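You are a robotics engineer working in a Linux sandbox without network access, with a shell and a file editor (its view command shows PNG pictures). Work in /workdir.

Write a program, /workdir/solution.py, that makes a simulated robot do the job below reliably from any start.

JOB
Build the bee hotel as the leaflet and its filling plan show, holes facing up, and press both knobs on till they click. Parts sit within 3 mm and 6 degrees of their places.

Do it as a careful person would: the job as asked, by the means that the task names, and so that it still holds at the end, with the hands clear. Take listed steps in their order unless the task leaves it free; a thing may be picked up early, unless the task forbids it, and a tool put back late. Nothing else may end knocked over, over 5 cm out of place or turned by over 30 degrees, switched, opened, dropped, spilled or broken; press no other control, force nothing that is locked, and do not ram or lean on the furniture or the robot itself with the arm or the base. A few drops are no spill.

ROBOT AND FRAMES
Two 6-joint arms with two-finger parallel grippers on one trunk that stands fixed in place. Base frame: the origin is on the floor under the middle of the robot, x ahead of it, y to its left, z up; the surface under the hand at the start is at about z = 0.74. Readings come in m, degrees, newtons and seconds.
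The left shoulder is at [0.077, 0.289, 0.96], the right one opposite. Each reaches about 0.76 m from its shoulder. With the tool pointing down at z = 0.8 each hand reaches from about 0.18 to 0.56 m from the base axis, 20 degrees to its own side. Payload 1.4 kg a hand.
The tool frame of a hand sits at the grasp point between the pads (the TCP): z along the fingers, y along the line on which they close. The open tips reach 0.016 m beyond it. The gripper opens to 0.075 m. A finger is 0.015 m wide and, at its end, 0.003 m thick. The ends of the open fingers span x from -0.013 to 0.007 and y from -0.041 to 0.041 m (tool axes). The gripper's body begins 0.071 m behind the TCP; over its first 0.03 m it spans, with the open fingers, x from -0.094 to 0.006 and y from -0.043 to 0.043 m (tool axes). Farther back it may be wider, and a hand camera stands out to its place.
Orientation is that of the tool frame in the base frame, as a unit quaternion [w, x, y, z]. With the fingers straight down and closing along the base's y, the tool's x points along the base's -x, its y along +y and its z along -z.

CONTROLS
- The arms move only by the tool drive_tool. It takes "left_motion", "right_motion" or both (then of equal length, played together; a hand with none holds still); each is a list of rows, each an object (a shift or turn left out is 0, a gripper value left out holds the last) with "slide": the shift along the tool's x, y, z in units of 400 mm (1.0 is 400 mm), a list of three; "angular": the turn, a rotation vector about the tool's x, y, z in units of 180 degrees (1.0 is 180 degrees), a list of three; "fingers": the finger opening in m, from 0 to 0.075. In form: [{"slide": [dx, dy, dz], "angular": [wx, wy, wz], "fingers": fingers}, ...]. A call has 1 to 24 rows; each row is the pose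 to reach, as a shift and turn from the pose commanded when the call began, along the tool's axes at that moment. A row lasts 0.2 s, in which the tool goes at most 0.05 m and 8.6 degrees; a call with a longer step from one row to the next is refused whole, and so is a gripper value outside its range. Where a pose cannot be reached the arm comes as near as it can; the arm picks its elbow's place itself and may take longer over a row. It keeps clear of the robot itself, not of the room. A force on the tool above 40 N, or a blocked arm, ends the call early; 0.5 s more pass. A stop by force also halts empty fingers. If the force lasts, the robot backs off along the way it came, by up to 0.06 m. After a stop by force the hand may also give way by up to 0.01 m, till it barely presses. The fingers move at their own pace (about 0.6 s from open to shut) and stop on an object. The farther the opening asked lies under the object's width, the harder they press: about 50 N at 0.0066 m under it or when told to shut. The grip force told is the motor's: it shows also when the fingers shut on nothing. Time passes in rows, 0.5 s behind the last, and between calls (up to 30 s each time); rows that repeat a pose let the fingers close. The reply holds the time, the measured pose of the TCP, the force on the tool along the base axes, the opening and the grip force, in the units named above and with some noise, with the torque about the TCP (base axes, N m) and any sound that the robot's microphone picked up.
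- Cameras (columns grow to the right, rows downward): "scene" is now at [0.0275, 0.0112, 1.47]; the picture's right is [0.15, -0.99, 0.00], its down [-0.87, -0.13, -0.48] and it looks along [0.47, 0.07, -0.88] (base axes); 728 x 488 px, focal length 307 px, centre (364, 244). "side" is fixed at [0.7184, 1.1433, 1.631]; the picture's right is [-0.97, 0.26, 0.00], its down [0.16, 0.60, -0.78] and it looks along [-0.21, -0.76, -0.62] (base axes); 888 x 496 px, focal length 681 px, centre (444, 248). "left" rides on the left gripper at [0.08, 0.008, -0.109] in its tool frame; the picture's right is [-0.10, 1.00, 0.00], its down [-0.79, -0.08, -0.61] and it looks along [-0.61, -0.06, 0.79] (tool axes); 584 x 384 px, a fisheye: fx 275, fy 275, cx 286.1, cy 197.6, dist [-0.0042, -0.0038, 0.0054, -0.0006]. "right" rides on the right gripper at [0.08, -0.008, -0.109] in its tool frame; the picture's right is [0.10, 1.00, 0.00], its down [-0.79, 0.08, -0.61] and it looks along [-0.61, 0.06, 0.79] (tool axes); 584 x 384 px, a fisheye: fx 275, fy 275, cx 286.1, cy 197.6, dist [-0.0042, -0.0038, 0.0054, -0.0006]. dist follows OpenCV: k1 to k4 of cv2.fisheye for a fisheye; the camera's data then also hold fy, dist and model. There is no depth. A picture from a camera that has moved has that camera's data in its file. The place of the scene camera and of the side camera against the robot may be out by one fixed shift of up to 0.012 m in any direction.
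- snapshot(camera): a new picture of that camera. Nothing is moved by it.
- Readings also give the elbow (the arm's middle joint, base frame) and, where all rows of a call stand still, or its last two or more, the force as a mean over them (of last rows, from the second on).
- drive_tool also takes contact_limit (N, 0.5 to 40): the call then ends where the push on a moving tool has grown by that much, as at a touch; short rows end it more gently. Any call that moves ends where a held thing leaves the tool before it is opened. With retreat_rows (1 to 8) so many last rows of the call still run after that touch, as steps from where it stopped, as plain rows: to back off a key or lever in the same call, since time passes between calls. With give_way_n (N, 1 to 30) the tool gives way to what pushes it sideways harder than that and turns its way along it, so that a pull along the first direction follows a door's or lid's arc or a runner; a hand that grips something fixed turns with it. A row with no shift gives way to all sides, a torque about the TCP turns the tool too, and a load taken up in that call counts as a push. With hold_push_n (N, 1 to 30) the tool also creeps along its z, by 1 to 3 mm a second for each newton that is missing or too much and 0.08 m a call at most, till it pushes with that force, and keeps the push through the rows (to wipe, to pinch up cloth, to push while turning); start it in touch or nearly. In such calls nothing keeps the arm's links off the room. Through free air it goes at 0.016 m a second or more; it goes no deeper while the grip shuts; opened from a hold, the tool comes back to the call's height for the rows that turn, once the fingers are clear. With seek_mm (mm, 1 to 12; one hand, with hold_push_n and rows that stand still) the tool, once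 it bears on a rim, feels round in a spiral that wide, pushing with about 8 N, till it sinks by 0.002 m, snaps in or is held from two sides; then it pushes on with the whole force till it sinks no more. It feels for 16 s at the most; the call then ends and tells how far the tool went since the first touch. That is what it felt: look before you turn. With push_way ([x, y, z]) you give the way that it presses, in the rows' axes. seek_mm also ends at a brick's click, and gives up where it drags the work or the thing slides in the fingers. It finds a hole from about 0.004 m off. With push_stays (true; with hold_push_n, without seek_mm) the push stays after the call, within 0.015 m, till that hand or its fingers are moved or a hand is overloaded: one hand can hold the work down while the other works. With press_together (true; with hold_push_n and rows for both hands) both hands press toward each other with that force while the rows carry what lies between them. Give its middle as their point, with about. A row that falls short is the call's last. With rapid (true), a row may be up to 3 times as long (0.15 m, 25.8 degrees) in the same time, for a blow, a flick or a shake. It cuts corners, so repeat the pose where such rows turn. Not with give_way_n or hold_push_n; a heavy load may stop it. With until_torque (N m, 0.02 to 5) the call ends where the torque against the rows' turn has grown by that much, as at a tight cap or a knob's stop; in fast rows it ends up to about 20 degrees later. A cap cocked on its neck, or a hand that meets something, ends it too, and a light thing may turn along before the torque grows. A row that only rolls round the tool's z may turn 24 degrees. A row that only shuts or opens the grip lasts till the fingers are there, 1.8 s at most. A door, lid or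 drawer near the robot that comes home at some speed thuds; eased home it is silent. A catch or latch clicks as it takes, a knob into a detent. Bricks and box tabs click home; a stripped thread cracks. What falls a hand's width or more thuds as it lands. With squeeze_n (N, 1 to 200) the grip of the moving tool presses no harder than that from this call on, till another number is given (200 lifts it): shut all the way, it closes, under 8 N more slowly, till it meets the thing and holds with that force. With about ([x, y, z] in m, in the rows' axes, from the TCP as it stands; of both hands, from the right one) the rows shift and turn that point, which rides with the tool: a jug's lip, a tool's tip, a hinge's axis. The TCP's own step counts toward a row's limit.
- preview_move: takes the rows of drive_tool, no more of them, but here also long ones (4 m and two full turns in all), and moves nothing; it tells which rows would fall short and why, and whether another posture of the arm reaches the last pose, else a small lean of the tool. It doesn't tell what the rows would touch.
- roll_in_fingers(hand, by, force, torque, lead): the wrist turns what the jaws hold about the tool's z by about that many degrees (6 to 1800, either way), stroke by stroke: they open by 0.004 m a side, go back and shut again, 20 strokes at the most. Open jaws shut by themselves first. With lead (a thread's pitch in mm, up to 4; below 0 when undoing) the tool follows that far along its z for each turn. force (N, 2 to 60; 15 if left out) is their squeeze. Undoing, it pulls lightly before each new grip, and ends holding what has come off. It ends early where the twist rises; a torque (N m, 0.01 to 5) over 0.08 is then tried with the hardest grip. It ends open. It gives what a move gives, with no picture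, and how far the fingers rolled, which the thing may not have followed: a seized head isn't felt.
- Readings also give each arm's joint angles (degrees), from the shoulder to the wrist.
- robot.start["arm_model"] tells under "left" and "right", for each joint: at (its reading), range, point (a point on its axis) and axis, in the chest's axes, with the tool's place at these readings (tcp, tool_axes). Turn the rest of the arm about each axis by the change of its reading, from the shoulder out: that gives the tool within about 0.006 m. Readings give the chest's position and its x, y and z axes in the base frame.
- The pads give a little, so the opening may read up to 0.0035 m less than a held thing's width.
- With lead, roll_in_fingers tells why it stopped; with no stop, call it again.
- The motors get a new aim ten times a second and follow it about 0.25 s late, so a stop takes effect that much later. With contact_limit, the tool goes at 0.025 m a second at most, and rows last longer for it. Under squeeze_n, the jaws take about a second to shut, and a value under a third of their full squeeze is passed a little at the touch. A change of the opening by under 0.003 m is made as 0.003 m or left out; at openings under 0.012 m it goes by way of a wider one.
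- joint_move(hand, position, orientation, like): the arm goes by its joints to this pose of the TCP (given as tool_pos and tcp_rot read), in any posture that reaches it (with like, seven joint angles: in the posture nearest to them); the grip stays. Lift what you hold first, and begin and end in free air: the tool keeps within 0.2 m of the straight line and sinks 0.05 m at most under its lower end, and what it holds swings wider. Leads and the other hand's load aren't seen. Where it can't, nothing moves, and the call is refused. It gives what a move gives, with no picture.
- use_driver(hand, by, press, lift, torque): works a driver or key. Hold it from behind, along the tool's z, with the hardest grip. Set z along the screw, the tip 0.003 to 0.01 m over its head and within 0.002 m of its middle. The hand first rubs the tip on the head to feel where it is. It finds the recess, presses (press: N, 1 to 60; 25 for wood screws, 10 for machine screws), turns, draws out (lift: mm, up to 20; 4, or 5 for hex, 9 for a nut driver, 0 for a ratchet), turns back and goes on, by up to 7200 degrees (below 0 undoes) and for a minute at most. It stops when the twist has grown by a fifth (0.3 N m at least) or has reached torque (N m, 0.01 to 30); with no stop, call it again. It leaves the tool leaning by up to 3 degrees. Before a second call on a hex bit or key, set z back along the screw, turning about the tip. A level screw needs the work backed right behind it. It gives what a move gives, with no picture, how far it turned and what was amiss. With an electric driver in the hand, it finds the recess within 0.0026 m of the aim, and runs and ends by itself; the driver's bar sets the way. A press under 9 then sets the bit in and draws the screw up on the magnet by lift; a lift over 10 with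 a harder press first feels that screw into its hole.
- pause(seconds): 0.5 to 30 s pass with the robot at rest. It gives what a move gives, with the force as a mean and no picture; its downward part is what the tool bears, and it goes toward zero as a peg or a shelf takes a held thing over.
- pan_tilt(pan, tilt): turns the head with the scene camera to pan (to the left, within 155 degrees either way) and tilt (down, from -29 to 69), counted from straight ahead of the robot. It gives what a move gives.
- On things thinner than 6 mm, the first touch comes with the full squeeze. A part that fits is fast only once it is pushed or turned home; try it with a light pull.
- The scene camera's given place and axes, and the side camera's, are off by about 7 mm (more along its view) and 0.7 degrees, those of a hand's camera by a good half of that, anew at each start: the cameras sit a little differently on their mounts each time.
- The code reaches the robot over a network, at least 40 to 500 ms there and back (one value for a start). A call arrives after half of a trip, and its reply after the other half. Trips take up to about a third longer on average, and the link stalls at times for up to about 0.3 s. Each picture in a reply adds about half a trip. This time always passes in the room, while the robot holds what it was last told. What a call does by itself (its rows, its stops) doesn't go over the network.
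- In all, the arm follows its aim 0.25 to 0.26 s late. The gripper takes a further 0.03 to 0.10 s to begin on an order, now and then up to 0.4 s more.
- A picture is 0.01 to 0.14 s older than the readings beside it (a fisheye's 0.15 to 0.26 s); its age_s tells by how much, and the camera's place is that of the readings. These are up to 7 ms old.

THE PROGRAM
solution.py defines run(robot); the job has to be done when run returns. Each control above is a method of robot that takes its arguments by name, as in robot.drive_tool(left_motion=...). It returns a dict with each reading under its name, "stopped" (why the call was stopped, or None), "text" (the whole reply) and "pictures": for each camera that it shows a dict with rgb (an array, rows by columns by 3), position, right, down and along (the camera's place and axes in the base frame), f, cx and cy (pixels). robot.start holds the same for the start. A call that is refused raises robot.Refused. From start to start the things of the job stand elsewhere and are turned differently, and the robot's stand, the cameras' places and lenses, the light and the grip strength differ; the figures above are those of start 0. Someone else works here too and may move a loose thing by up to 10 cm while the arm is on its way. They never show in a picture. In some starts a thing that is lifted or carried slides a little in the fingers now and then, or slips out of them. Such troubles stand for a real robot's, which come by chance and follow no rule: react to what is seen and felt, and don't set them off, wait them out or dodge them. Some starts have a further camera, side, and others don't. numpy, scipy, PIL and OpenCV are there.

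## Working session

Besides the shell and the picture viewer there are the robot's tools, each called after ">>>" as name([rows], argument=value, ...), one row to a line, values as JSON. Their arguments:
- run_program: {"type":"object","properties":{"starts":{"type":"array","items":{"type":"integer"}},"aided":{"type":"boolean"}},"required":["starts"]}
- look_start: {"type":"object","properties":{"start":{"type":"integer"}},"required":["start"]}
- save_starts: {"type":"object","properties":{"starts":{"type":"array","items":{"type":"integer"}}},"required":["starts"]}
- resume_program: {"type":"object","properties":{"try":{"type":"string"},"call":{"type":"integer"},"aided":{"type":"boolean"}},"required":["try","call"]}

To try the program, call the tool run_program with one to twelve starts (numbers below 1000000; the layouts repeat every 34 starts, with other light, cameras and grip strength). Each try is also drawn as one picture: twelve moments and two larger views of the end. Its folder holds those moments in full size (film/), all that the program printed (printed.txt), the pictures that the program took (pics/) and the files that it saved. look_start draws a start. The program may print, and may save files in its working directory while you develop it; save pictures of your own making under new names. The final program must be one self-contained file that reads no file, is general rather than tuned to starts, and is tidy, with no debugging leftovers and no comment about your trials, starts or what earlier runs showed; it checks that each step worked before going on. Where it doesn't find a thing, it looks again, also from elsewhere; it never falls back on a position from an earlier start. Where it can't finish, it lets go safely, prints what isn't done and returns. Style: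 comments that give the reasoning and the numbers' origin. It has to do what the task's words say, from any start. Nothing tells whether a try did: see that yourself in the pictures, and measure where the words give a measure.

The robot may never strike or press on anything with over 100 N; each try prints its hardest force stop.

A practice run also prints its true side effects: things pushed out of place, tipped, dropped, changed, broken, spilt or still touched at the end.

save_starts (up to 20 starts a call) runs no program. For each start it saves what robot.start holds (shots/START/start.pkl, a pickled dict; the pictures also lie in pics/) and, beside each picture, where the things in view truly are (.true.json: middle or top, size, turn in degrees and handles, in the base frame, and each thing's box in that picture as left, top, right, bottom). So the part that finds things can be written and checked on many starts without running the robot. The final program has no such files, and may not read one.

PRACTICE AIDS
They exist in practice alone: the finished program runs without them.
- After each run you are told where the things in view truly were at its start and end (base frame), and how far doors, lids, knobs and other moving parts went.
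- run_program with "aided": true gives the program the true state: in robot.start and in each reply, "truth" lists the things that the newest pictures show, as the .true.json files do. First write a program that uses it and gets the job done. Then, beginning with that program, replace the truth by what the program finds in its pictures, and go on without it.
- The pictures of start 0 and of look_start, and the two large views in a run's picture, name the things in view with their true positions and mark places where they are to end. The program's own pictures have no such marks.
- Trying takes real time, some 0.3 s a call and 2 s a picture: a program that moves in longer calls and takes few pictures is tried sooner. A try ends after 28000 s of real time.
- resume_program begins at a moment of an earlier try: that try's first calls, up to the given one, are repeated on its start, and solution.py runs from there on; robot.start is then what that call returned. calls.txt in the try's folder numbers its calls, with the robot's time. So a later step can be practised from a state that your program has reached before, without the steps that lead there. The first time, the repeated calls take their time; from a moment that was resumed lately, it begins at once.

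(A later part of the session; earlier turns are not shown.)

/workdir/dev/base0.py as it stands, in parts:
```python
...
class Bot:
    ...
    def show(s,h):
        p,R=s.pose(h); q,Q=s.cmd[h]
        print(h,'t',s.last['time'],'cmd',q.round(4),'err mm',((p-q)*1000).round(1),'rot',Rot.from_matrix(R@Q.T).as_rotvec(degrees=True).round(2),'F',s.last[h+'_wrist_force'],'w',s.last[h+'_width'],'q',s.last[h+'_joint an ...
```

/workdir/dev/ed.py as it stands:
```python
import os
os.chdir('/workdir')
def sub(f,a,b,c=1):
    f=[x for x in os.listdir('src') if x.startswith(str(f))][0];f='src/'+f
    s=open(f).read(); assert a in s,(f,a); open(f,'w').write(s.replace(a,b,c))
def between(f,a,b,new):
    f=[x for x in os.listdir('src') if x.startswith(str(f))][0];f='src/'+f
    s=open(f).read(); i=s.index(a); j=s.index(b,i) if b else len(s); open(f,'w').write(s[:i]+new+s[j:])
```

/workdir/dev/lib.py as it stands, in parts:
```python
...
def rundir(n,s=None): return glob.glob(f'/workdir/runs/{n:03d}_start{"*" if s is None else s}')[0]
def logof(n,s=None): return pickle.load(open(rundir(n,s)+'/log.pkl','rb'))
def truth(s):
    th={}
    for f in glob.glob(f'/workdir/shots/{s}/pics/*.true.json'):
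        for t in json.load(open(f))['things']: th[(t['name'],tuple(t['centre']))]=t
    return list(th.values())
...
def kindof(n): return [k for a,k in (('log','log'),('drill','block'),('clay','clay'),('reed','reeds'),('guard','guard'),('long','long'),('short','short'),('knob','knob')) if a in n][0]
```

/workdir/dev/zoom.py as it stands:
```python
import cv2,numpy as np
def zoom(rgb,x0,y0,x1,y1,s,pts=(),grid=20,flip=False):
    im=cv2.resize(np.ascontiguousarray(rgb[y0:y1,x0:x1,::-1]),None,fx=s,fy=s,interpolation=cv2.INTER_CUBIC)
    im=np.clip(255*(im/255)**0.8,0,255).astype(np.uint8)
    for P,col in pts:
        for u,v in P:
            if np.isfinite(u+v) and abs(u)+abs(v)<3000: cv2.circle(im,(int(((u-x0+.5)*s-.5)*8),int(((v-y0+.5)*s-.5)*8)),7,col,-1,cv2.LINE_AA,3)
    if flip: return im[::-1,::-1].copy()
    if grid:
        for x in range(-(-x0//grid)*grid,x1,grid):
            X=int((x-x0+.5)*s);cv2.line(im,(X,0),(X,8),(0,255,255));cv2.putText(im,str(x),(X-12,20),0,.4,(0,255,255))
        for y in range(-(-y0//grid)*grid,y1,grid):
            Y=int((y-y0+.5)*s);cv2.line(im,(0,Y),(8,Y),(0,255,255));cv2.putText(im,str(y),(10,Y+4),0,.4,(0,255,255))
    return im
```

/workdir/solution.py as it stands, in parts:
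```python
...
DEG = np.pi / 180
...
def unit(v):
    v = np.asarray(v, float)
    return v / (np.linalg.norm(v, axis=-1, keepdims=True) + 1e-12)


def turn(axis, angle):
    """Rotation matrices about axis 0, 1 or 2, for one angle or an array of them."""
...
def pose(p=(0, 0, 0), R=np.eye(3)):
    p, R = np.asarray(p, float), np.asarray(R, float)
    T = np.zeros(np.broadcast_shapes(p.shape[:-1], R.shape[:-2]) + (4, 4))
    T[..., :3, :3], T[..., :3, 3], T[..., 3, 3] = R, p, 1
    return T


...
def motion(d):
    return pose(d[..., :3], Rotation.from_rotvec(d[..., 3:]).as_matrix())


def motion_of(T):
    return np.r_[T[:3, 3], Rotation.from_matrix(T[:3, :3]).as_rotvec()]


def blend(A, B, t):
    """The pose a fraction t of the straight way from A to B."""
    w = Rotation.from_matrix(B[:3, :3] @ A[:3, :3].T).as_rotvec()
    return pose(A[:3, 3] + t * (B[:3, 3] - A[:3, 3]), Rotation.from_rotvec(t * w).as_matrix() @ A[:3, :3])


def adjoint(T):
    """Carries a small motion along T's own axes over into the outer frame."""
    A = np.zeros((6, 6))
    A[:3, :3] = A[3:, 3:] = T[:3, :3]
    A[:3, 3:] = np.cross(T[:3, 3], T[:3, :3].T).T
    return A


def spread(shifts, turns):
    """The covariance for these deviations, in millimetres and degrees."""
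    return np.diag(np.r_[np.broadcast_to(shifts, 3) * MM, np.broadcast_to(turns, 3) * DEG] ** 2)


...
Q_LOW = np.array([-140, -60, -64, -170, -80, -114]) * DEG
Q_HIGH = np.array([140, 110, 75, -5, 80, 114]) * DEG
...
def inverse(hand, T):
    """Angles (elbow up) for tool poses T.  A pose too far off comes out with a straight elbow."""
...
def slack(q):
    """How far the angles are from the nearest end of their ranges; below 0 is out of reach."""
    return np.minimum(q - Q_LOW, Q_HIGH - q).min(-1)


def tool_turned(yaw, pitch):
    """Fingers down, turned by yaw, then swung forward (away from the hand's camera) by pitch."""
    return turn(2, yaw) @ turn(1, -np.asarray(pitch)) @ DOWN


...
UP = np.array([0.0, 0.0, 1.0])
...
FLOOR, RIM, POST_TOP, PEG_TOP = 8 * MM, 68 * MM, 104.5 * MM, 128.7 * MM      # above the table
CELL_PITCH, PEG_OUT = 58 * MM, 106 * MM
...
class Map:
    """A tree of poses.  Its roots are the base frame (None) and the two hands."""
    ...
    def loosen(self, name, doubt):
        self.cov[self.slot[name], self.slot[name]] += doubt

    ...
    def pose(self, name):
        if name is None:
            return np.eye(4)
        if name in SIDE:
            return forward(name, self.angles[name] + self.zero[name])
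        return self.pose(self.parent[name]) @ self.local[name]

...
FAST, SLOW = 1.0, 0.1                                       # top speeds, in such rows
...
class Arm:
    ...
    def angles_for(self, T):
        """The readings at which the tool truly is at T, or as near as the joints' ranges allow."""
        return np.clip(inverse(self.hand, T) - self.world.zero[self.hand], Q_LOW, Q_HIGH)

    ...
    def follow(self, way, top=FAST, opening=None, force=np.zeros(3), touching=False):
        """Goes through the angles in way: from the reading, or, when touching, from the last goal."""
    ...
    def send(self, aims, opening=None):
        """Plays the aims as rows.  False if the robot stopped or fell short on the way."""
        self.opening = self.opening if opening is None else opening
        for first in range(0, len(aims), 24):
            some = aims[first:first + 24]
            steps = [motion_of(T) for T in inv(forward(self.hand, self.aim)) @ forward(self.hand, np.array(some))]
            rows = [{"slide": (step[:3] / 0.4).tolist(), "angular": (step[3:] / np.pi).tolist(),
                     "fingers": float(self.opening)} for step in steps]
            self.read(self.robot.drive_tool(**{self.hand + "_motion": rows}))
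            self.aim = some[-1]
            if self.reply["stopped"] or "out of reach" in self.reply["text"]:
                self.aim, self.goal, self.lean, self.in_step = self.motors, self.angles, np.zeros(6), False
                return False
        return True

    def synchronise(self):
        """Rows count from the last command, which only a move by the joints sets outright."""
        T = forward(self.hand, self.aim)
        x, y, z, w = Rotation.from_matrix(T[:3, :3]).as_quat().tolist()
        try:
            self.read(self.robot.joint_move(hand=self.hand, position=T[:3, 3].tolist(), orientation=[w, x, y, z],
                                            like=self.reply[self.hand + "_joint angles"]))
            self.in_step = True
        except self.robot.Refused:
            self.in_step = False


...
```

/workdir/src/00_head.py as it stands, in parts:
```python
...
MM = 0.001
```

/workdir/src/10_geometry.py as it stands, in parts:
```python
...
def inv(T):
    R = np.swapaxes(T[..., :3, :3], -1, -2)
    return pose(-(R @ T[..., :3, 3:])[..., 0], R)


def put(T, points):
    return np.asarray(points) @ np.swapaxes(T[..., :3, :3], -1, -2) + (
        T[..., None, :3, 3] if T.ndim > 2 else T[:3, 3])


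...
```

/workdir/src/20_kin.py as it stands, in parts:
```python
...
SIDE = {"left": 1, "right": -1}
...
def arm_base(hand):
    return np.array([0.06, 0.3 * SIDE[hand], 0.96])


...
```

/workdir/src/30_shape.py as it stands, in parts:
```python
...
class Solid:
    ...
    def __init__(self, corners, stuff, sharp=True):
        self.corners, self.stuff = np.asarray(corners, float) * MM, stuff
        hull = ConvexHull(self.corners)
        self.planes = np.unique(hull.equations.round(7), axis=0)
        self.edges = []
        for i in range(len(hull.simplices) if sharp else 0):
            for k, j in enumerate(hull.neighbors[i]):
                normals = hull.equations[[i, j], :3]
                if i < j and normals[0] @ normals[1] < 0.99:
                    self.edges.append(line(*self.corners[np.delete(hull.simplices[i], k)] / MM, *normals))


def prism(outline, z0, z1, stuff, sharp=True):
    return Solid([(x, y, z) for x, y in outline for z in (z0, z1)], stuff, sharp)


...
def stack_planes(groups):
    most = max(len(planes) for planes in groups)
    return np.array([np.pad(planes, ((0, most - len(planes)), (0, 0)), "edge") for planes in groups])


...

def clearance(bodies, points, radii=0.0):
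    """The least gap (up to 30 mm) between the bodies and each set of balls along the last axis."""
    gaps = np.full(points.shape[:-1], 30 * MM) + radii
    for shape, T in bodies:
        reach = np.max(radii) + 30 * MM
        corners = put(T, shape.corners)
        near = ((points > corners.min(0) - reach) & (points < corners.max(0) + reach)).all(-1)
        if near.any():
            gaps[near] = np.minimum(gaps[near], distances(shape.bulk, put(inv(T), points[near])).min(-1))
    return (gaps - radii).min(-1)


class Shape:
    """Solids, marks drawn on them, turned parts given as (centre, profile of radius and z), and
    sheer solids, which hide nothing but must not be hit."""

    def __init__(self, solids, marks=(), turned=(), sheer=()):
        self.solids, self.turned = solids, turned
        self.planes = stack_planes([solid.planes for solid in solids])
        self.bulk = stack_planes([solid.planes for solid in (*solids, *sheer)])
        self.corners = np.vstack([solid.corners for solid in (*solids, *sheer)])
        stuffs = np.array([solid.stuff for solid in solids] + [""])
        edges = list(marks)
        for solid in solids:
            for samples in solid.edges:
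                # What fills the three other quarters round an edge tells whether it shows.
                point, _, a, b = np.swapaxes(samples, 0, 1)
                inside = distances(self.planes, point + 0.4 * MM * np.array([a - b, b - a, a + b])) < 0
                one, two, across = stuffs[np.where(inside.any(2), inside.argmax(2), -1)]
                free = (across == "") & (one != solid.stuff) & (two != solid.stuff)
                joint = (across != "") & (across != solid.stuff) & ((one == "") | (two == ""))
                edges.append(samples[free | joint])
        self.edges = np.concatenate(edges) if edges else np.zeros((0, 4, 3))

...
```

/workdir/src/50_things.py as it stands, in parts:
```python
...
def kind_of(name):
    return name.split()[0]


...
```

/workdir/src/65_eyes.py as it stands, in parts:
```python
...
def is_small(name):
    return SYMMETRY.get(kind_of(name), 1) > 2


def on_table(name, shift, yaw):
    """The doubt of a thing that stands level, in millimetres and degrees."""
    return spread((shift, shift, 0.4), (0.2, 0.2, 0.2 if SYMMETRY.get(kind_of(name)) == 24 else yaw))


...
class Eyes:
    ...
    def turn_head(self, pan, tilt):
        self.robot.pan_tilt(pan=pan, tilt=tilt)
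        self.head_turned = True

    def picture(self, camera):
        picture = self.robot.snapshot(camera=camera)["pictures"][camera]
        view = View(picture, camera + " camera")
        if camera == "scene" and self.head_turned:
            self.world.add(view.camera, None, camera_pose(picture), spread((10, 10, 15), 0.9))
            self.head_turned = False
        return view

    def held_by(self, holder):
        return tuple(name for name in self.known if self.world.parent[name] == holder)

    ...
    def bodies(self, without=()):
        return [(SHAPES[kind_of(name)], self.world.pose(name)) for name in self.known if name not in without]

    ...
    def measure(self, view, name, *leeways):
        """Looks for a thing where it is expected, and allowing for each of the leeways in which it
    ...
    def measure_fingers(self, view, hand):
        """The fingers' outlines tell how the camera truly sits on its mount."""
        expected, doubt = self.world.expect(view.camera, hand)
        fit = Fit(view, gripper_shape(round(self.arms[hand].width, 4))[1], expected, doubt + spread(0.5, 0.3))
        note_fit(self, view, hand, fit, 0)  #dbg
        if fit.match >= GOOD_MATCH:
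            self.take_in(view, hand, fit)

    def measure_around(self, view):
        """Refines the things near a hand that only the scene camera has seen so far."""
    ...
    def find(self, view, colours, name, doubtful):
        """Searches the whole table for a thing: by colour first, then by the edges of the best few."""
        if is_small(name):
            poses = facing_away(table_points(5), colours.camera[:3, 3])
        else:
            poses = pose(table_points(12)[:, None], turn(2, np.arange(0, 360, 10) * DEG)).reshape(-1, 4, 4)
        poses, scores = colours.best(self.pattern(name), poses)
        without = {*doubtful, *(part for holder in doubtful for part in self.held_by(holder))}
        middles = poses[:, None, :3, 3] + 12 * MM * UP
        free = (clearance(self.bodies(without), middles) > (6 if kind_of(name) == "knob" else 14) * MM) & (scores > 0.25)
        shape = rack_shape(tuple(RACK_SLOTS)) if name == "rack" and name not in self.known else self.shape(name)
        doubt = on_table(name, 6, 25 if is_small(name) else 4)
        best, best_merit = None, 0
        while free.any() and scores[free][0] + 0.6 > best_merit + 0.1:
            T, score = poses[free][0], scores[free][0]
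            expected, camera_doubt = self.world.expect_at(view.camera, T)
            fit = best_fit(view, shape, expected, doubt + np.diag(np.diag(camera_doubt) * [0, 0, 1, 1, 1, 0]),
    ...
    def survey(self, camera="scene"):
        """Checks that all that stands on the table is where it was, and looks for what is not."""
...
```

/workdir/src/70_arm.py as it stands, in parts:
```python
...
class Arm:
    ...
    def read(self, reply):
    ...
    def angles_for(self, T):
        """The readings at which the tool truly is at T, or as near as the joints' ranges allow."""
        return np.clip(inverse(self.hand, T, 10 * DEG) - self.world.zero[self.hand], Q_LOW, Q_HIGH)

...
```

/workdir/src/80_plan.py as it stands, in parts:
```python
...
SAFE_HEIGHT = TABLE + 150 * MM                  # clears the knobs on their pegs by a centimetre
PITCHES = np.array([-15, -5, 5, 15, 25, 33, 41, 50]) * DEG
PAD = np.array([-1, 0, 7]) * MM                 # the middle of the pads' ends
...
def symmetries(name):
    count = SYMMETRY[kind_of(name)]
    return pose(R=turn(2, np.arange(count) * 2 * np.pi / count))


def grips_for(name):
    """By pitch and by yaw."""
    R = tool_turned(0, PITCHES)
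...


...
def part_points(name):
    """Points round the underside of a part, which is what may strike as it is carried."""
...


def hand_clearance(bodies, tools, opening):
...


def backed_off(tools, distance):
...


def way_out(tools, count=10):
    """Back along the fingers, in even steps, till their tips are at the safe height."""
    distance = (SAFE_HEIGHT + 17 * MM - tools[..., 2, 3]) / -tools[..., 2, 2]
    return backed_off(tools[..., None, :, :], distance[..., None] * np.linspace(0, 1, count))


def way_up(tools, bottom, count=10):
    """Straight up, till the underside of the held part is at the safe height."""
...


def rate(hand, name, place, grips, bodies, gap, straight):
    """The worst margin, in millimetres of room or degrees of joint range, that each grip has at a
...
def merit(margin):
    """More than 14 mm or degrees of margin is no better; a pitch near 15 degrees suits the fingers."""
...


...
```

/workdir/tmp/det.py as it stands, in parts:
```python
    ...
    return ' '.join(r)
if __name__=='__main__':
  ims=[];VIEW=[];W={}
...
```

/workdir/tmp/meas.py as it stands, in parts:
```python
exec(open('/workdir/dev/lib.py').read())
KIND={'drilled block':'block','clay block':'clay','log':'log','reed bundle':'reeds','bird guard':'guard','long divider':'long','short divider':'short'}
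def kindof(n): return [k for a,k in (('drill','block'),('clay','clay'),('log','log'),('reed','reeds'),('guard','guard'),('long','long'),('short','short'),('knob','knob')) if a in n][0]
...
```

```bash
cd /workdir && python3 - <<'E'
exec(open('/workdir/dev/ed.py').read())
between(30,'def clearance','class Shape','''def clearance(bodies, points, radii=0.0):
    """The least gap (up to 30 mm) between the bodies and each set of balls along the last axis."""
    gaps = np.full(points.shape[:-1], 30 * MM) + radii
    for shape, T in bodies:
        local, reach = put(inv(T), points), np.max(radii) + 30 * MM
        for solid in shape.bulk:
            near = ((local > solid.low - reach) & (local < solid.high + reach)).all(-1)
            if near.any():
                gaps[near] = np.minimum(gaps[near], solid.gaps(local[near]))
    return (gaps - radii).min(-1)


''')
sub(30,'''        self.bulk = stack_planes([solid.planes for solid in (*solids, *sheer)])
        self.corners = np.vstack([solid.corners for solid in (*solids, *sheer)])''','''        self.bulk = [*solids, *sheer]
        self.corners = np.vstack([solid.corners for solid in self.bulk])''')
sub(30,'''        self.edges = []
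''','''        self.low, self.high = self.corners.min(0), self.corners.max(0)
        self.edges = []
''')
sub(30,'''

def prism(''','''
    def gaps(self, points):
        """Distances to the body: true over its faces and top edges, a little short elsewhere."""
        sides = self.planes[abs(self.planes[:, 2]) < 0.99]
        beside = (points @ sides[:, :3].T + sides[:, 3]).max(1)
        above = np.maximum(points[:, 2] - self.high[2], self.low[2] - points[:, 2])
        return np.where((beside > 0) & (above > 0), np.hypot(beside, above), np.maximum(beside, above))


def prism(''')
sub(30,'''        local, reach = put(inv(T), points), np.max(radii) + 30 * MM
        for solid in shape.bulk:
            near = ((local > solid.low - reach) & (local < solid.high + reach)).all(-1)
            if near.any():
                gaps[near] = np.minimum(gaps[near], solid.gaps(local[near]))
''','''        corners = put(T, shape.corners)
        near = ((points > corners.min(0) - reach) & (points < corners.max(0) + reach)).all(-1)
        if near.any():
            local = put(inv(T), points[near])
            gaps[near] = np.min([gaps[near]] + [solid.gaps(local) for solid in shape.bulk], 0)
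''')
sub(30,'''    gaps = np.full(points.shape[:-1], 30 * MM) + radii
''','''    gaps, reach = np.full(points.shape[:-1], 30 * MM) + radii, np.max(radii) + 30 * MM
''')
sub(80,'[-15, -5, 5, 15, 25, 33, 41, 50]','[-15, -5, 5, 15, 24, 32, 40, 48, 57]')
E
python3 tmp/plan.py; python3 - <<'E'
exec(open('/workdir/dev/lib.py').read())
r=[]
for s in range(34):
    for t in truth(s):
        c=np.array(t['centre'][:2]);d=min(np.hypot(*(c-arm_base(h)[:2])) for h in SIDE);r.append((round(d,3),s,kindof(t['name']),c.round(3).tolist()))
r.sort();print(r[:14]);print(r[-16:]);print([x for x in r if x[2]=='knob'][-5:],[x for x in r if x[2]=='guard'][-3:])
E
```

```text
2 6s [ 0.36 -0.15] lo:r5/14 lo:r5/14 sh:r15/9 sh:r15/9 cl:r15/14 bl:l15/14 bl:r15/14 bl:r15/14 lo:l24/14 lo:r15/14 re:r15/8 re:r24/6 re:r15/6 gu:r15/14 kn:l-15/12 kn:l40/8
3 4s [ 0.4  -0.15] lo:r5/14 lo:r5/14 sh:r15/9 sh:r15/9 cl:l24/14 bl:l48/5 bl:r15/14 bl:r15/14 lo:l40/13 lo:r15/14 re:r15/8 re:r15/6 re:r15/6 gu:r15/14 kn:l15/14 kn:l48/5
5 4s [0.45 0.1 ] lo:l15/5 lo:l15/5 sh:l24/9 sh:r24/9 cl:l24/14 bl:l15/14 bl:r15/14 bl:r32/13 lo:l40/13 lo:r40/13 re:r48/7 re:l32/6 re:r32/6 gu:l15/14 kn:l15/14 kn:l15/14
9 7s [ 0.36 -0.1 ] lo:r-5/3 lo:r5/14 sh:r15/9 sh:r15/9 cl:r-5/13 bl:r15/14 bl:l24/14 bl:r15/14 lo:l15/14 lo:r-15/8 re:r15/8 re:r32/7 re:r15/6 gu:l15/10 kn:l15/14 kn:l32/13
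22 7s [0.36 0.05] lo:r5/7 lo:r5/14 sh:r15/9 sh:r15/9 cl:l-5/13 bl:l15/14 bl:r15/14 bl:r15/14 lo:l24/14 lo:r15/14 re:r15/8 re:r15/6 re:r15/6 gu:l15/14 kn:l15/14 kn:l15/14
23 4s [ 0.46 -0.1 ] lo:r5/11 lo:r5/14 sh:r15/9 sh:r15/9 cl:l24/14 bl:r15/14 bl:r15/14 bl:[13,14] lo:l32/13 lo:r15/14 re:r24/8 re:r15/6 re:r32/6 gu:r32/13 kn:l15/14 kn:l48/5
25 7s [0.36 0.01] lo:[0,14] lo:r5/14 sh:r15/9 sh:r15/9 cl:l15/14 bl:l15/14 bl:r15/14 bl:r15/14 lo:l15/14 lo:r15/14 re:r15/8 re:r24/6 re:r15/6 gu:l15/14 kn:l15/14 kn:l15/14
34 7s [0.41 0.05] lo:r15/5 lo:r5/10 sh:r15/9 sh:r15/9 cl:l15/14 bl:r15/14 bl:l15/14 bl:r24/14 lo:l15/14 lo:r15/14 re:r32/8 re:r32/6 re:l15/6 gu:l15/14 kn:l15/14 kn:l24/10
35 5s [ 0.41 -0.04] lo:r5/14 lo:r5/14 sh:r15/9 sh:r15/9 cl:l15/14 bl:l15/14 bl:r15/14 bl:r15/14 lo:l15/14 lo:r15/14 re:r15/8 re:r15/6 re:r15/6 gu:l15/14 kn:l15/14 kn:l32/13
36 5s [ 0.36 -0.15] lo:r5/14 lo:r5/14 sh:r15/9 sh:r15/9 cl:r15/14 bl:l15/14 bl:r15/14 bl:r15/14 lo:l24/14 lo:r15/14 re:r15/8 re:r24/6 re:r15/6 gu:r15/14 kn:l15/14 kn:[8,14]
38 5s [0.4 0. ] lo:r5/10 lo:r5/14 sh:r15/9 sh:r15/9 cl:l15/14 bl:l32/10 bl:r15/14 bl:r15/14 lo:l15/14 lo:r15/14 re:r15/8 re:r15/6 re:r15/6 gu:l15/14 kn:l15/14 kn:l24/14
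39 4s [0.46 0.1 ] lo:l15/5 lo:l15/5 sh:l24/9 sh:r24/9 cl:l24/14 bl:l15/14 bl:r15/14 bl:r32/13 lo:l40/13 lo:r40/13 re:r48/7 re:l32/6 re:r32/6 gu:l15/14 kn:l15/14 kn:l15/14
42 4s [0.45 0.  ] lo:r15/5 lo:r5/13 sh:r15/9 sh:r15/9 cl:l15/14 bl:l15/14 bl:r15/14 bl:r15/14 lo:l32/13 lo:r15/14 re:r32/8 re:r32/6 re:r32/6 gu:l24/14 kn:l15/14 kn:l32/13
44 4s [ 0.45 -0.05] lo:r5/6 lo:r5/14 sh:r15/9 sh:r15/9 cl:l40/13 bl:r15/14 bl:l40/4 bl:r15/14 lo:l24/14 lo:r15/14 re:r24/8 re:r32/6 re:r32/6 gu:l32/13 kn:l15/14 kn:l40/12
45 4s [ 0.46 -0.05] lo:r15/5 lo:r5/14 sh:r15/9 sh:r15/9 cl:l15/14 bl:l15/14 bl:r15/14 bl:r15/14 lo:l24/14 lo:r15/14 re:r32/8 re:r32/6 re:r32/6 gu:l32/13 kn:l32/13 kn:l40/12
[(np.float64(0.143), 9, 'log', [0.189, -0.239]), (np.float64(0.146), 25, 'long', [0.206, -0.29]), (np.float64(0.162), 13, 'long', [0.191, -0.205]), (np.float64(0.164), 27, 'long', [0.204, -0.222]), (np.float64(0.174), 9, 'long', [0.205, -0.397]), (np.float64(0.174), 22, 'long', [0.229, -0.26]), (np.float64(0.174), 26, 'long', [0.233, -0.279]), (np.float64(0.177), 2, 'knob', [0.223, 0.368]), (np.float64(0.183), 12, 'long', [0.232, -0.237]), (np.float64(0.184), 15, 'long', [0.237, -0.351]), (np.float64(0.187), 0, 'knob', [0.244, 0.335]), (np.float64(0.188), 32, 'long', [0.248, -0.297]), (np.float64(0.189), 25, 'long', [0.249, -0.29]), (np.float64(0.19), 7, 'long', [0.25, -0.304])]
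[(np.float64(0.6), 8, 'log', [0.659, 0.267]), (np.float64(0.602), 30, 'clay', [0.648, 0.43]), (np.float64(0.605), 33, 'reeds', [0.642, -0.465]), (np.float64(0.606), 10, 'reeds', [0.641, -0.471]), (np.float64(0.612), 11, 'knob', [0.67, 0.255]), (np.float64(0.614), 24, 'knob', [0.6, 0.007]), (np.float64(0.617), 10, 'block', [0.677, 0.322]), (np.float64(0.628), 19, 'block', [0.688, 0.295]), (np.float64(0.631), 5, 'log', [0.631, 0.568]), (np.float64(0.631), 18, 'block', [0.688, 0.242]), (np.float64(0.632), 14, 'block', [0.625, -0.584]), (np.float64(0.634), 3, 'block', [0.693, 0.265]), (np.float64(0.636), 3, 'log', [0.668, 0.112]), (np.float64(0.636), 12, 'block', [0.687, 0.408]), (np.float64(0.658), 23, 'knob', [0.697, 0.137]), (np.float64(0.67), 23, 'block', [0.729, 0.263])]
[(np.float64(0.59), 8, 'knob', [0.625, 0.469]), (np.float64(0.595), 26, 'knob', [0.649, 0.385]), (np.float64(0.612), 11, 'knob', [0.67, 0.255]), (np.float64(0.614), 24, 'knob', [0.6, 0.007]), (np.float64(0.658), 23, 'knob', [0.697, 0.137])] [(np.float64(0.38), 29, 'guard', [0.414, 0.161]), (np.float64(0.389), 10, 'guard', [0.444, 0.235]), (np.float64(0.4), 15, 'guard', [0.45, 0.212])]
```

```bash
cd /workdir && cat > src/90_build.py <<'E'
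# ---------------------------------------------------------------------------------------------
# The job.
# ---------------------------------------------------------------------------------------------

# The filling plan: its first row lies under the roof, its first column at the house's +y side.
FILLING_PLAN = [["log", "reeds", "block"], ["reeds", "log", "reeds"], ["block", "clay", "block"]]
ACROSS = turn(2, 90 * DEG)
PARK = {hand: np.array([100 * s, -10, 5, -10, 0, 0]) * DEG for hand, s in SIDE.items()}     # off the table


class Seat:
    """A place for a part: its pose on a holder, and how far over it the part first meets anything."""

    def __init__(self, kind, T, entry, holder="house"):
        self.kind, self.pose, self.entry, self.holder, self.part = kind, T, entry, holder, None


def leaflet_steps():
    def cells(*kinds):
        return [Seat(kind, pose([(1 - row) * CELL_PITCH, (1 - column) * CELL_PITCH, FLOOR]), RIM - FLOOR)
                for row, line_of_kinds in enumerate(FILLING_PLAN)
                for column, kind in enumerate(line_of_kinds) if kind in kinds]
    return {
        "long dividers": [Seat("long", pose([s * CELL_PITCH / 2, 0, FLOOR], ACROSS), RIM - FLOOR) for s in (1, -1)],
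        "short dividers": [Seat("short", pose([0, s * CELL_PITCH / 2, FLOOR]), RIM - FLOOR) for s in (1, -1)],
        "clay and drilled blocks": cells("clay", "block"), "logs": cells("log"), "reed bundles": cells("reeds"),
        "bird guard": [Seat("guard", pose([0, 0, POST_TOP - 1.5 * MM], ACROSS), PEG_TOP - POST_TOP)],
        "knobs": [Seat("knob", pose([0, s * PEG_OUT, POST_TOP + 11.2 * MM]), 13 * MM) for s in (1, -1)],
    }


def leaning(keys):
    """Poses from rows of: shift in mm (x, y, z), lean of the top toward x and toward y, and yaw."""
    keys = np.asarray(keys, float)
    x, y, yaw = np.moveaxis(keys[..., 3:] * DEG, -1, 0)
    return pose(keys[..., :3] * MM, turn(2, yaw) @ turn(1, x) @ turn(0, -y))


def entry_keys(seat, corner):
    """The way into a seat.  The gaps are no wider than the arm's errors, so a part goes in leaning:
    its lowest corner dips well inside the opening, is swept into the opening's corner, and the
    part is stood up as it sinks.  Heights count from where it would meet the rim."""
    if seat.kind == "long":
        keys = [(-3, -3, 12, 2, 14), (-3, -3, 0, 2, 14), (4, -2, -0.5, 2, 14), (4, -1, -4, 0.5, 14),
                (2, 3.5, -7, 0, 11), (0, 1.5, -16, 0, 0)]
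    elif seat.kind == "short":
        keys = [(-3, 0, 12, 3, 0), (-3, 0, -1, 3, 0), (4, 0, -3, 3, 0), (2, 0, -12, 0, 0), (0, 0, -20, 0, 0)]
    elif seat.kind in ("guard", "knob"):
        keys = [(0, 0, 10, 0, 0), (0, 0, -5, 0, 0)]
    else:
        dip = 0.5 if seat.kind in ("block", "clay") else -1.5
        keys = [(-3.5, -3.5, 14, 7, 7), (-3.5, -3.5, dip, 7, 7), (4, 4, dip - 3, 7, 7), (3, 3, -10, 4, 4),
                (1, 1, -20, 0, 0)]
    if DBG.get("straight"): keys = [(0, 0, 10, 0, 0), (0, 0, -16 if seat.entry > .03 else -5, 0, 0)]  #dbg
    return np.c_[np.array(keys) * [*corner, 1, *corner] + [0, 0, seat.entry / MM, 0, 0], np.zeros(len(keys))]


class Builder:
    def __init__(self, robot):
        self.robot, self.world = robot, Map()
        self.arms = {hand: Arm(robot, hand, self.world) for hand in SIDE}
        self.eyes = Eyes(robot, self.world, self.arms)
        self.steps = leaflet_steps()

    # -- Moves in free air

    def travel(self, arm, angles, opening=None):
        held = self.eyes.held_by(arm.hand)
        load = np.vstack([TIPS] + [put(self.world.local[name], part_points(name)) for name in held])
        zero = self.world.zero[arm.hand]
        way = travel(arm.hand, arm.angles + zero, angles + zero, self.eyes.bodies(held), load) - zero
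        return arm.follow(way[1:], opening=opening)

    def glide(self, arm, tool, top=FAST, opening=None):
        """Straight to a tool pose nearby."""
        start = arm.tool
        return arm.follow(arm.angles_for(np.array([blend(start, tool, t) for t in np.linspace(0, 1, 9)[1:]])),
                          top, opening)

    def park(self, arm):
        self.travel(arm, PARK[arm.hand])
        if not arm.in_step:
            arm.synchronise()

    def calibrate(self, arm):
        """One look at its own fingers and at the house takes out most of an arm's errors."""
        house = self.world.pose("house")[:3, 3]
        way = (house - arm_base(arm.hand)) * [1, 1, 0]
        at = arm_base(arm.hand) + unit(way) * np.clip(np.linalg.norm(way) - 0.08, 0.3, 0.45)
        self.travel(arm, arm.angles_for(pose(at, tool_turned(np.arctan2(way[1], way[0]), 20 * DEG))), 0.075)
        view = self.eyes.picture(arm.hand)
        self.eyes.measure_fingers(view, arm.hand)
        self.eyes.measure(view, "house")
        self.eyes.measure_around(view)
        self.park(arm)

    # -- Choosing

    def place_of(self, seat):
        return self.world.pose(seat.holder) @ seat.pose

    def taking(self, hand, part, grips):
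        return rate(hand, part, self.world.pose(part), grips, self.eyes.bodies([part]), TAKE_GAP, 25 * MM)

    def leaving(self, hand, part, seat, grips):
        return rate(hand, part, self.place_of(seat), grips, self.eyes.bodies([part]), LEAVE_GAP, seat.entry + 8 * MM)

    def choose(self, seats):
        """Shares the loose parts out among the seats, and gives the best pair with its hand and pitch."""
        kinds = [seat.kind for seat in seats]
        parts = [name for name in self.eyes.known if kind_of(name) in kinds and self.world.parent[name] != "house"]
        takes = {part: np.array([merit(self.taking(hand, part, grips_for(part))).max(1) for hand in SIDE])
                 for part in parts}
        leaves = {seat: np.array([merit(self.leaving(hand, seat.kind, seat, grips_for(seat.kind))).max(1)
                                  for hand in SIDE]) for seat in seats}
        both = {(part, seat): np.minimum(takes[part], leaves[seat]) + 0.1 * (takes[part] + leaves[seat])
                for part in parts for seat in seats if kind_of(part) == seat.kind}
        sharings = [[pair for pair in zip(parts, order) if pair in both] for order in itertools.permutations(seats)]
        pairs = max(sharings, key=lambda pairs: sum(100 + max(both[pair].max(), -10) for pair in pairs))
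        part, seat = max(pairs, key=lambda pair: both[pair].max())
        hand, pitch = np.unravel_index(both[part, seat].argmax(), both[part, seat].shape)
        note("choose", part=part, hand=hand, pitch=PITCHES[pitch] / DEG, take=takes[part][hand, pitch], leave=leaves[seat][hand, pitch])  #dbg
        return part, seat, self.arms[list(SIDE)[hand]], pitch

    # -- Taking

    def sight(self, arm, part):
        view = self.eyes.picture(arm.hand)
        if self.world.parent[part] == "rack":
            seen = self.eyes.measure(view, "rack", on_table("rack", 8, 4)) and self.eyes.measure(view, part)
        else:
            seen = self.eyes.measure(view, part, on_table(part, 10, 20 if is_small(part) else 5))
        if seen:
            self.eyes.measure_around(view)
        return seen

    def take(self, arm, part, pitch):
        width, _, weight = GRIPPING[kind_of(part)]
        grips = grips_for(part)[pitch]
        grip = grips[self.taking(arm.hand, part, grips).argmax()]
        self.travel(arm, arm.angles_for(way_out(self.world.pose(part) @ grip)[-1]), width + 2 * TAKE_GAP)
        if not self.sight(arm, part):
            return False
        self.glide(arm, backed_off(self.world.pose(part) @ grip, 36 * MM))
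        if not self.sight(arm, part):
            return False
        self.glide(arm, self.world.pose(part) @ grip, SLOW)
        arm.grip(0)
        note("grip", part=part, width=arm.width / MM, off=self.off(inv(grip) @ self.world.between(part, arm.hand)[0]))  #dbg
        if abs(arm.width - width) > 5 * MM:
            return False
        # The pads have centred the part and squared it up; along them it stays as it was met.
        missed = motion_of(self.world.between(arm.hand, part)[0] @ grip) * [1, 0, 1, 0, 1, 0]
        self.world.add(part, arm.hand, motion(missed) @ inv(grip), self.slide(grip, 2, 2))
        arm.weight = weight
        lift = way_up(arm.tool, self.world.pose(part)[2, 3])
        return arm.follow(arm.angles_for(lift[1:]), 0.4)

    @staticmethod
    def slide(grip, shift, angle):
        """The doubt of a part that may slide and swivel between the pads."""
        return adjoint(grip) @ spread((shift, 0.4, shift), (0.4, angle, 0.4)) @ adjoint(grip).T

    def off(self, T):  #dbg
        return (motion_of(T) / np.r_[[MM] * 3, [DEG] * 3]).round(1)  #dbg

    # -- Putting in

    def sight_held(self, arm, part, seat):
        view = self.eyes.picture(arm.hand)
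        slide = self.slide(inv(self.world.local[part]), 5, 6)
        return self.eyes.measure(view, part, slide) and self.eyes.measure(view, "house", on_table("house", 8, 4))

    def deliver(self, arm, part, seat):
        turns = symmetries(part)
        spin = turns[self.leaving(arm.hand, part, seat, turns @ inv(self.world.local[part])).argmax()]

        def tools(keys):
            return self.place_of(seat) @ leaning(keys) @ spin @ inv(self.world.local[part])

        def height():
            note("at", part=part, off=self.off(inv(self.place_of(seat)) @ self.world.pose(part) @ inv(spin)), force=arm.reply[arm.hand + "_wrist_force"])  #dbg
            return (self.world.pose(part)[2, 3] - self.place_of(seat)[2, 3]) / MM

        def lead_through(keys, top, force=0.0):
            steps = np.vstack([np.linspace(a, b, 6)[1:] for a, b in zip(keys, keys[1:])])
            return arm.follow(arm.angles_for(tools(steps)), top, force=-force * UP, touching=True)

        above = way_up(tools(np.zeros(6)), self.place_of(seat)[2, 3])[-1]
        self.travel(arm, arm.angles_for(above))
        if not self.sight_held(arm, part, seat):
            return False

        def room(keys):
            T = tools(keys)
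            width = GRIPPING[seat.kind][0]
            return min(slack(inverse(arm.hand, T)).min() / DEG, hand_clearance(self.eyes.bodies([part]), T, width).min() / MM)

        ways = sorted((entry_keys(seat, corner) for corner in itertools.product((1, -1), repeat=2)), key=room, reverse=True)
        for keys in ways[:3]:
            self.glide(arm, tools(keys[0]), 0.5)
            self.sight_held(arm, part, seat)
            height()
            lead_through(keys, 0.05)
            last, stuck = keys[-1], 0
            while stuck < 3:
                z = height()
                if z < 2.5 or seat.kind == "knob" and z < seat.entry / MM - 2:
                    break
                if z < last[2] + 4:
                    deeper = np.array([0, 0, max(z - 24, -4), 0, 0, 0])
                    lead_through([last, deeper], SLOW)
                    last, stuck = deeper, 0
                else:
                    stuck += 1
                    angle = np.linspace(0, 4 * np.pi, 17)
                    size = (2 + 1.5 * stuck) * np.minimum(1, np.minimum(angle, angle[::-1]))
                    ring_keys = np.c_[size * np.cos(angle), size * np.sin(angle), z - 7 + 0 * angle, 0 * angle, 0 * angle,
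                                      0.3 * size * np.sin(1.5 * angle)]
                    note("wiggle", n=stuck)  #dbg
                    lead_through([last, *ring_keys], 0.08)
                    last = ring_keys[-1]
            self.world.loosen("house", spread((1, 1, 0), (0, 0, 0.5)))
            if stuck < 3:
                break
            lead_through([last, [0, 0, seat.entry / MM + 10, 0, 0, 0]], SLOW)
        else:
            return False
        if seat.kind == "knob":
            for force in (10, 20, 30):
                lead_through([last, [0, 0, 0, 0, 0, 0]], 0.03, force)
                height()
            lead_through([last, [0, 0, height(), 0, 0, 0]], 0.03)
        self.sight_held(arm, part, seat)
        height()
        arm.weight = 0.0
        arm.grip(arm.width + 2 * LEAVE_GAP + 1.5 * MM)
        self.world.add(part, "house", seat.pose @ spin, spread((1, 1, 1), (1, 1, 1)))
        arm.follow(arm.angles_for(way_out(arm.tool)[1:]), 0.4)
        view = self.eyes.picture(arm.hand)
        self.eyes.measure(view, "house", on_table("house", 8, 4))
        self.eyes.measure(view, part, spread((2, 2, 10), 3))
        note("placed", part=part, off=self.off(inv(seat.pose @ spin) @ self.world.local[part]))  #dbg
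        seat.part = part
        return True

    def build(self):
        for arm in self.arms.values():
            self.park(arm)
        self.eyes.turn_head(0, 60)
        self.eyes.survey()
        for arm in self.arms.values():
            self.calibrate(arm)
        for title, seats in self.steps.items():
            for _ in range(len(seats) + 3):
                empty = [seat for seat in seats if not seat.part]
                if not empty:
                    break
                missing = self.eyes.survey()
                part, seat, arm, pitch = self.choose(empty)
                if self.take(arm, part, pitch):
                    if not self.deliver(arm, part, seat):
                        print("could not put in", part)
                        return
                else:
                    print("could not take", part)
                    arm.grip(max(arm.opening, GRIPPING[kind_of(part)][0] + 2 * TAKE_GAP))
                    arm.follow(arm.angles_for(way_out(arm.tool)[1:]), 0.4)
                self.park(arm)
                if DBG.get("until") == title and all(seat.part for seat in seats): return  #dbg


def run(robot):
    Builder(robot).build()
E
python3 - <<'E'
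exec(open('/workdir/dev/ed.py').read())
sub(70,'''    def synchronise(self):''','''    def grip(self, opening):
        return self.send([self.aim] * 3, opening)

    def synchronise(self):''')
sub(70,'''        return np.clip(inverse(self.hand, T, 10 * DEG) - self.world.zero[self.hand], Q_LOW, Q_HIGH)''','''        return np.clip(inverse(self.hand, T, 11 * DEG) - self.world.zero[self.hand], Q_LOW - DEG, Q_HIGH + DEG)''')
sub(70,'''            if self.reply["stopped"] or "out of reach" in self.reply["text"]:
''','''            if self.reply["stopped"] or "out of reach" in self.reply["text"]:
                note("SHORT", stopped=self.reply["stopped"], text=self.reply["text"][:200])  #dbg
''')
sub(80,'''    distance = (SAFE_HEIGHT + 17 * MM - tools[..., 2, 3]) / -tools[..., 2, 2]''','''    distance = np.maximum(SAFE_HEIGHT + 17 * MM - tools[..., 2, 3], 0.04) / -tools[..., 2, 2]''')
E
cat > dev/rec.py <<'E'


# ---- development only: records every call for offline replay
import pickle as _pk, traceback as _tb, time as _tm
_REC = None
def note(tag, **kw):
    if _REC is not None: _REC.log.append(dict(name='note', tag_=tag, kw=kw))
def note_fit(eyes, view, name, fit, lw):
    note('fit', name=name, match=round(float(fit.match), 2), n=fit.samples, lw=bool(np.ndim(lw)), pic=_REC.npic,
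         _px=getattr(fit, 'pixels', np.zeros((0, 2))).astype(np.float32), _on=getattr(fit, 'on_edge', None), _pose=fit.pose, _cam=view.camera)
class _Rec:
    def __init__(s, robot):
        s.r = robot; s.start = robot.start; s.Refused = robot.Refused; s.log = []; s.npic = 0; s.add('start', {}, robot.start); s.t0=_tm.time()
    def add(s, name, kw, rep):
        d = dict(rep); d['pictures'] = {c: {k: v for k, v in p.items() if k != 'rgb'} for c, p in rep.get('pictures', {}).items()}
        s.npic += name == 'snapshot'
        s.log.append(dict(name=name, kw=kw, rep=d, wall=_tm.time()))
    def __getattr__(s, name):
        f = getattr(s.r, name)
        def call(**kw):
            try: rep = f(**kw)
            except s.Refused as e:
                s.log.append(dict(name=name, kw=kw, refused=str(e))); raise
            s.add(name, kw, rep); return rep
        return call
_run = run
def run(robot):
    global _REC
    _REC = rec = _Rec(robot)
    _setup(robot)
    try: _run(rec)
    except Exception:
        note('EXC', text=_tb.format_exc()); raise
    finally:
        _pk.dump(rec.log, open('log.pkl', 'wb'))
E
cat > dev/opt.py <<'E'
DBG = {}
def _setup(robot):
    pass
E
cat > dev/mk.sh <<'E'
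#!/bin/bash
# mk.sh [extra dev files]: builds solution.py with the recorder
cd /workdir; cat src/*.py "$@" dev/opt.py dev/rec.py > solution.py; python3 -c "import ast;ast.parse(open('solution.py').read())"
E
cat > dev/show.py <<'E'
# show.py RUN START [from] [to] [tags]: the notes of a try
import sys,pickle,glob,numpy as np
np.set_printoptions(precision=1,suppress=True,linewidth=200)
def fmt(v):
    if isinstance(v,float): return f'{v:.1f}'
    if isinstance(v,(np.ndarray,list)) and np.ndim(v)==1: return '['+' '.join(f'{x:.1f}' for x in v)+']'
    return str(v)
def lines(n,s,skip=()):
    L=pickle.load(open(glob.glob(f'/workdir/runs/{n:03d}_start{s}')[0]+'/log.pkl','rb'));call=0;out=[];pic=None
    for e in L[1:]:
        if e['name']!='note':
            call+=1
            if 'refused' in e: out.append(f"{call} REFUSED {e['refused'][:200]}")
            elif e['rep'].get('sound'): out.append(f"{call} sound {e['rep']['sound']}")
            continue
        k=e['kw']
        if e['tag_'] in skip: continue
        if e['tag_']=='fit':
            t=f"{k['name'].replace(' ','')}:{k['match']:.2f}"+('*' if k['lw'] else '')
            if pic==k['pic'] and out: out[-1]+=' '+t
            else: out.append(f"{call} p{k['pic']}{k['_cam'][0]} {t}")
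            pic=k['pic']
        else: pic=None;out.append(f"{call} {e['tag_']} "+' '.join(fmt(v) if a in('part','off','text') else f'{a}={fmt(v)}' for a,v in k.items() if a[0]!='_'))
    return out
if __name__=='__main__':
    a=sys.argv;lo=int(a[3]) if len(a)>3 else 0;hi=int(a[4]) if len(a)>4 else 10**6
    for l in lines(int(a[1]),a[2],a[5].split(',') if len(a)>5 else ()):
        if lo<=int(l.split()[0])<=hi: print(l)
E
dev/mk.sh
```

```text
(no output)
```

>>> run_program(starts=[35,38], aided=true)

```text
start 35: the program crashed; ended at 17 s after 8 calls; force stops 0; side effects: none; picture: runs/011_start35/film.png
truly, at the start (base frame, m): long divider middle [0.269, -0.308, 0.776], turned -91.0 degrees; short divider middle [0.355, -0.309, 0.776], turned -91.0 degrees; long divider middle [0.312, -0.309, 0.776], turned -91.0 degrees; short divider middle [0.398, -0.31, 0.776], turned -91.0 degrees; drilled block middle [0.459, -0.395, 0.782], turned -94.0 degrees; clay block middle [0.528, 0.144, 0.782], turned -167.0 degrees; drilled block middle [0.284, -0.454, 0.782], turned 148.0 degrees; reed bundle middle [0.379, -0.441, 0.782], turned 81.0 degrees; drilled log middle [0.531, -0.228, 0.783], turned 73.0 degrees; reed bundle middle [0.527, -0.432, 0.782], turned 102.0 degrees; drilled log middle [0.563, 0.343, 0.783], turned -137.0 degrees; reed bundle middle [0.516, -0.302, 0.782], turned -76.0 degrees; drilled block middle [0.38, 0.48, 0.782], turned -143.0 degrees; bird guard middle [0.369, 0.217, 0.754], turned -90.0 degrees; red knob middle [0.51, 0.27, 0.751], turned 100.0 degrees; red knob middle [0.271, 0.4, 0.751], turned 170.0 degrees
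truly, at the end (base frame, m): long divider middle [0.269, -0.308, 0.776], turned -91.0 degrees; short divider middle [0.355, -0.309, 0.776], turned -91.0 degrees; long divider middle [0.312, -0.309, 0.776], turned -91.0 degrees; short divider middle [0.398, -0.31, 0.776], turned -91.0 degrees; drilled block middle [0.459, -0.395, 0.782], turned -94.0 degrees; clay block middle [0.528, 0.144, 0.782], turned -167.0 degrees; drilled block middle [0.284, -0.454, 0.782], turned 148.0 degrees; reed bundle middle [0.379, -0.441, 0.782], turned 81.0 degrees; drilled log middle [0.531, -0.228, 0.783], turned 73.0 degrees; reed bundle middle [0.527, -0.432, 0.782], turned 102.0 degrees; drilled log middle [0.563, 0.343, 0.783], turned -137.0 degrees; reed bundle middle [0.516, -0.302, 0.782], turned -76.0 degrees; drilled block middle [0.38, 0.48, 0.782], turned -143.0 degrees; bird guard middle [0.369, 0.217, 0.754], turned -90.0 degrees; red knob middle [0.51, 0.27, 0.751], turned 100.0 degrees; red knob middle [0.271, 0.4, 0.751], turned 170.0 degrees
Traceback (most recent call last):
  File "solution.py", line 1479, in run
    try: _run(rec)
         ~~~~^^^^^
  File "solution.py", line 1445, in run
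    Builder(robot).build()
    ~~~~~~~~~~~~~~~~~~~~^^
  File "solution.py", line 1424, in build
    self.calibrate(arm)
    ~~~~~~~~~~~~~~^^^^^
  File "solution.py", line 1258, in calibrate
    house = self.world.pose("house")[:3, 3]
            ~~~~~~~~~~~~~~~^^^^^^^^^
  File "solution.py", line 729, in pose
    return self.pose(self.parent[name]) @ self.local[name]
                     ~~~~~~~~~~~^^^^^^
KeyError: 'house'

start 38: the program crashed; ended at 17 s after 8 calls; force stops 0; side effects: none; picture: runs/011_start38/film.png
truly, at the start (base frame, m): long divider middle [0.278, -0.296, 0.776], turned -104.0 degrees; short divider middle [0.361, -0.317, 0.776], turned -104.0 degrees; long divider middle [0.319, -0.306, 0.776], turned -104.0 degrees; short divider middle [0.403, -0.327, 0.776], turned -104.0 degrees; drilled block middle [0.583, -0.384, 0.782], turned -158.0 degrees; clay block middle [0.497, 0.255, 0.782], turned 110.0 degrees; drilled block middle [0.492, -0.305, 0.782], turned -100.0 degrees; reed bundle middle [0.364, -0.473, 0.782], turned 156.0 degrees; drilled log middle [0.266, -0.024, 0.783], turned -100.0 degrees; reed bundle middle [0.48, -0.159, 0.782], turned -88.0 degrees; drilled log middle [0.376, 0.445, 0.783], turned 113.0 degrees; reed bundle middle [0.575, -0.186, 0.782], turned 84.0 degrees; drilled block middle [0.644, 0.336, 0.782], turned -72.0 degrees; bird guard middle [0.33, 0.255, 0.754], turned -92.0 degrees; red knob middle [0.5, 0.438, 0.751], turned -24.0 degrees; red knob middle [0.242, 0.454, 0.751], turned 160.0 degrees
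truly, at the end (base frame, m): long divider middle [0.278, -0.296, 0.776], turned -104.0 degrees; short divider middle [0.361, -0.317, 0.776], turned -104.0 degrees; long divider middle [0.319, -0.306, 0.776], turned -104.0 degrees; short divider middle [0.403, -0.327, 0.776], turned -104.0 degrees; drilled block middle [0.583, -0.384, 0.782], turned -158.0 degrees; clay block middle [0.497, 0.255, 0.782], turned 110.0 degrees; drilled block middle [0.492, -0.305, 0.782], turned -100.0 degrees; reed bundle middle [0.364, -0.473, 0.782], turned 156.0 degrees; drilled log middle [0.266, -0.024, 0.783], turned -100.0 degrees; reed bundle middle [0.48, -0.159, 0.782], turned -88.0 degrees; drilled log middle [0.376, 0.445, 0.783], turned 113.0 degrees; reed bundle middle [0.575, -0.186, 0.782], turned 84.0 degrees; drilled block middle [0.644, 0.336, 0.782], turned -72.0 degrees; bird guard middle [0.33, 0.255, 0.754], turned -92.0 degrees; red knob middle [0.5, 0.438, 0.751], turned -24.0 degrees; red knob middle [0.242, 0.454, 0.751], turned 160.0 degrees
Traceback (most recent call last):
  File "solution.py", line 1479, in run
    try: _run(rec)
         ~~~~^^^^^
  File "solution.py", line 1445, in run
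    Builder(robot).build()
    ~~~~~~~~~~~~~~~~~~~~^^
  File "solution.py", line 1424, in build
    self.calibrate(arm)
    ~~~~~~~~~~~~~~^^^^^
  File "solution.py", line 1258, in calibrate
    house = self.world.pose("house")[:3, 3]
            ~~~~~~~~~~~~~~~^^^^^^^^^
  File "solution.py", line 729, in pose
    return self.pose(self.parent[name]) @ self.local[name]
                     ~~~~~~~~~~~^^^^^^
KeyError: 'house'
```

```bash
cd /workdir && python3 - <<'E'
exec(open('/workdir/dev/ed.py').read())
sub(65,'+ 12 * MM * UP','+ 16 * MM * UP')
E
cat > dev/replay.py <<'E'
# replay.py RUN START: runs the current sources against a recorded try, as far as the calls agree
exec(open('/workdir/dev/lib.py').read())
class Diverged(Exception): pass
class Replay:
    class Refused(Exception): pass
    def __init__(s,n,st,strict=True):
        s.L=[e for e in logof(n,st) if e['name']!='note'];s.start=s.L[0]['rep'];s.i=0;s.strict=strict;s.npic=0
        s.F=sorted((f for f in glob.glob(rundir(n,st)+'/pics/*.png') if not os.path.basename(f).startswith('000')),key=lambda f:int(os.path.basename(f).split('_')[0]))
    def __getattr__(s,name):
        def call(**kw):
            s.i+=1
            if s.i>=len(s.L): raise Diverged('end of log')
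            e=s.L[s.i]
            if e['name']!=name: raise Diverged(f'call {s.i}: {name} instead of {e["name"]}')
            if 'refused' in e: raise s.Refused(e['refused'])
            rep=dict(e['rep'])
            if name=='snapshot':
                rep['pictures']={c:dict(p,rgb=cv2.imread(s.F[s.npic])[...,::-1].copy()) for c,p in rep['pictures'].items()};s.npic+=1
            return rep
        return call
NOTES=[];DBG={}
def note(tag,**kw): NOTES.append((tag,kw))
def note_fit(eyes,view,name,fit,lw): NOTES.append(('fit',dict(name=name,fit=fit,view=view,lw=lw)))
if __name__=='__main__':
    R=Replay(int(sys.argv[1]),sys.argv[2])
    try: run(R)
    except Diverged as e: print('diverged',e)
    print(' '.join(f"{k['name']}:{k['fit'].match:.2f}" for t,k in NOTES[-30:] if t=='fit'))
E
python3 dev/replay.py 11 35; dev/mk.sh
```

```text
diverged end of log
leaflet:0.77 plan:0.81 house:0.84 rack:0.84 guard:0.90 clay:0.98 reeds 1:0.90 reeds 2:0.89 reeds 3:0.86 log 1:0.93 log 2:0.90 block 1:0.86 block 2:0.99 block 3:0.88 knob 1:0.94 knob 2:0.95
```

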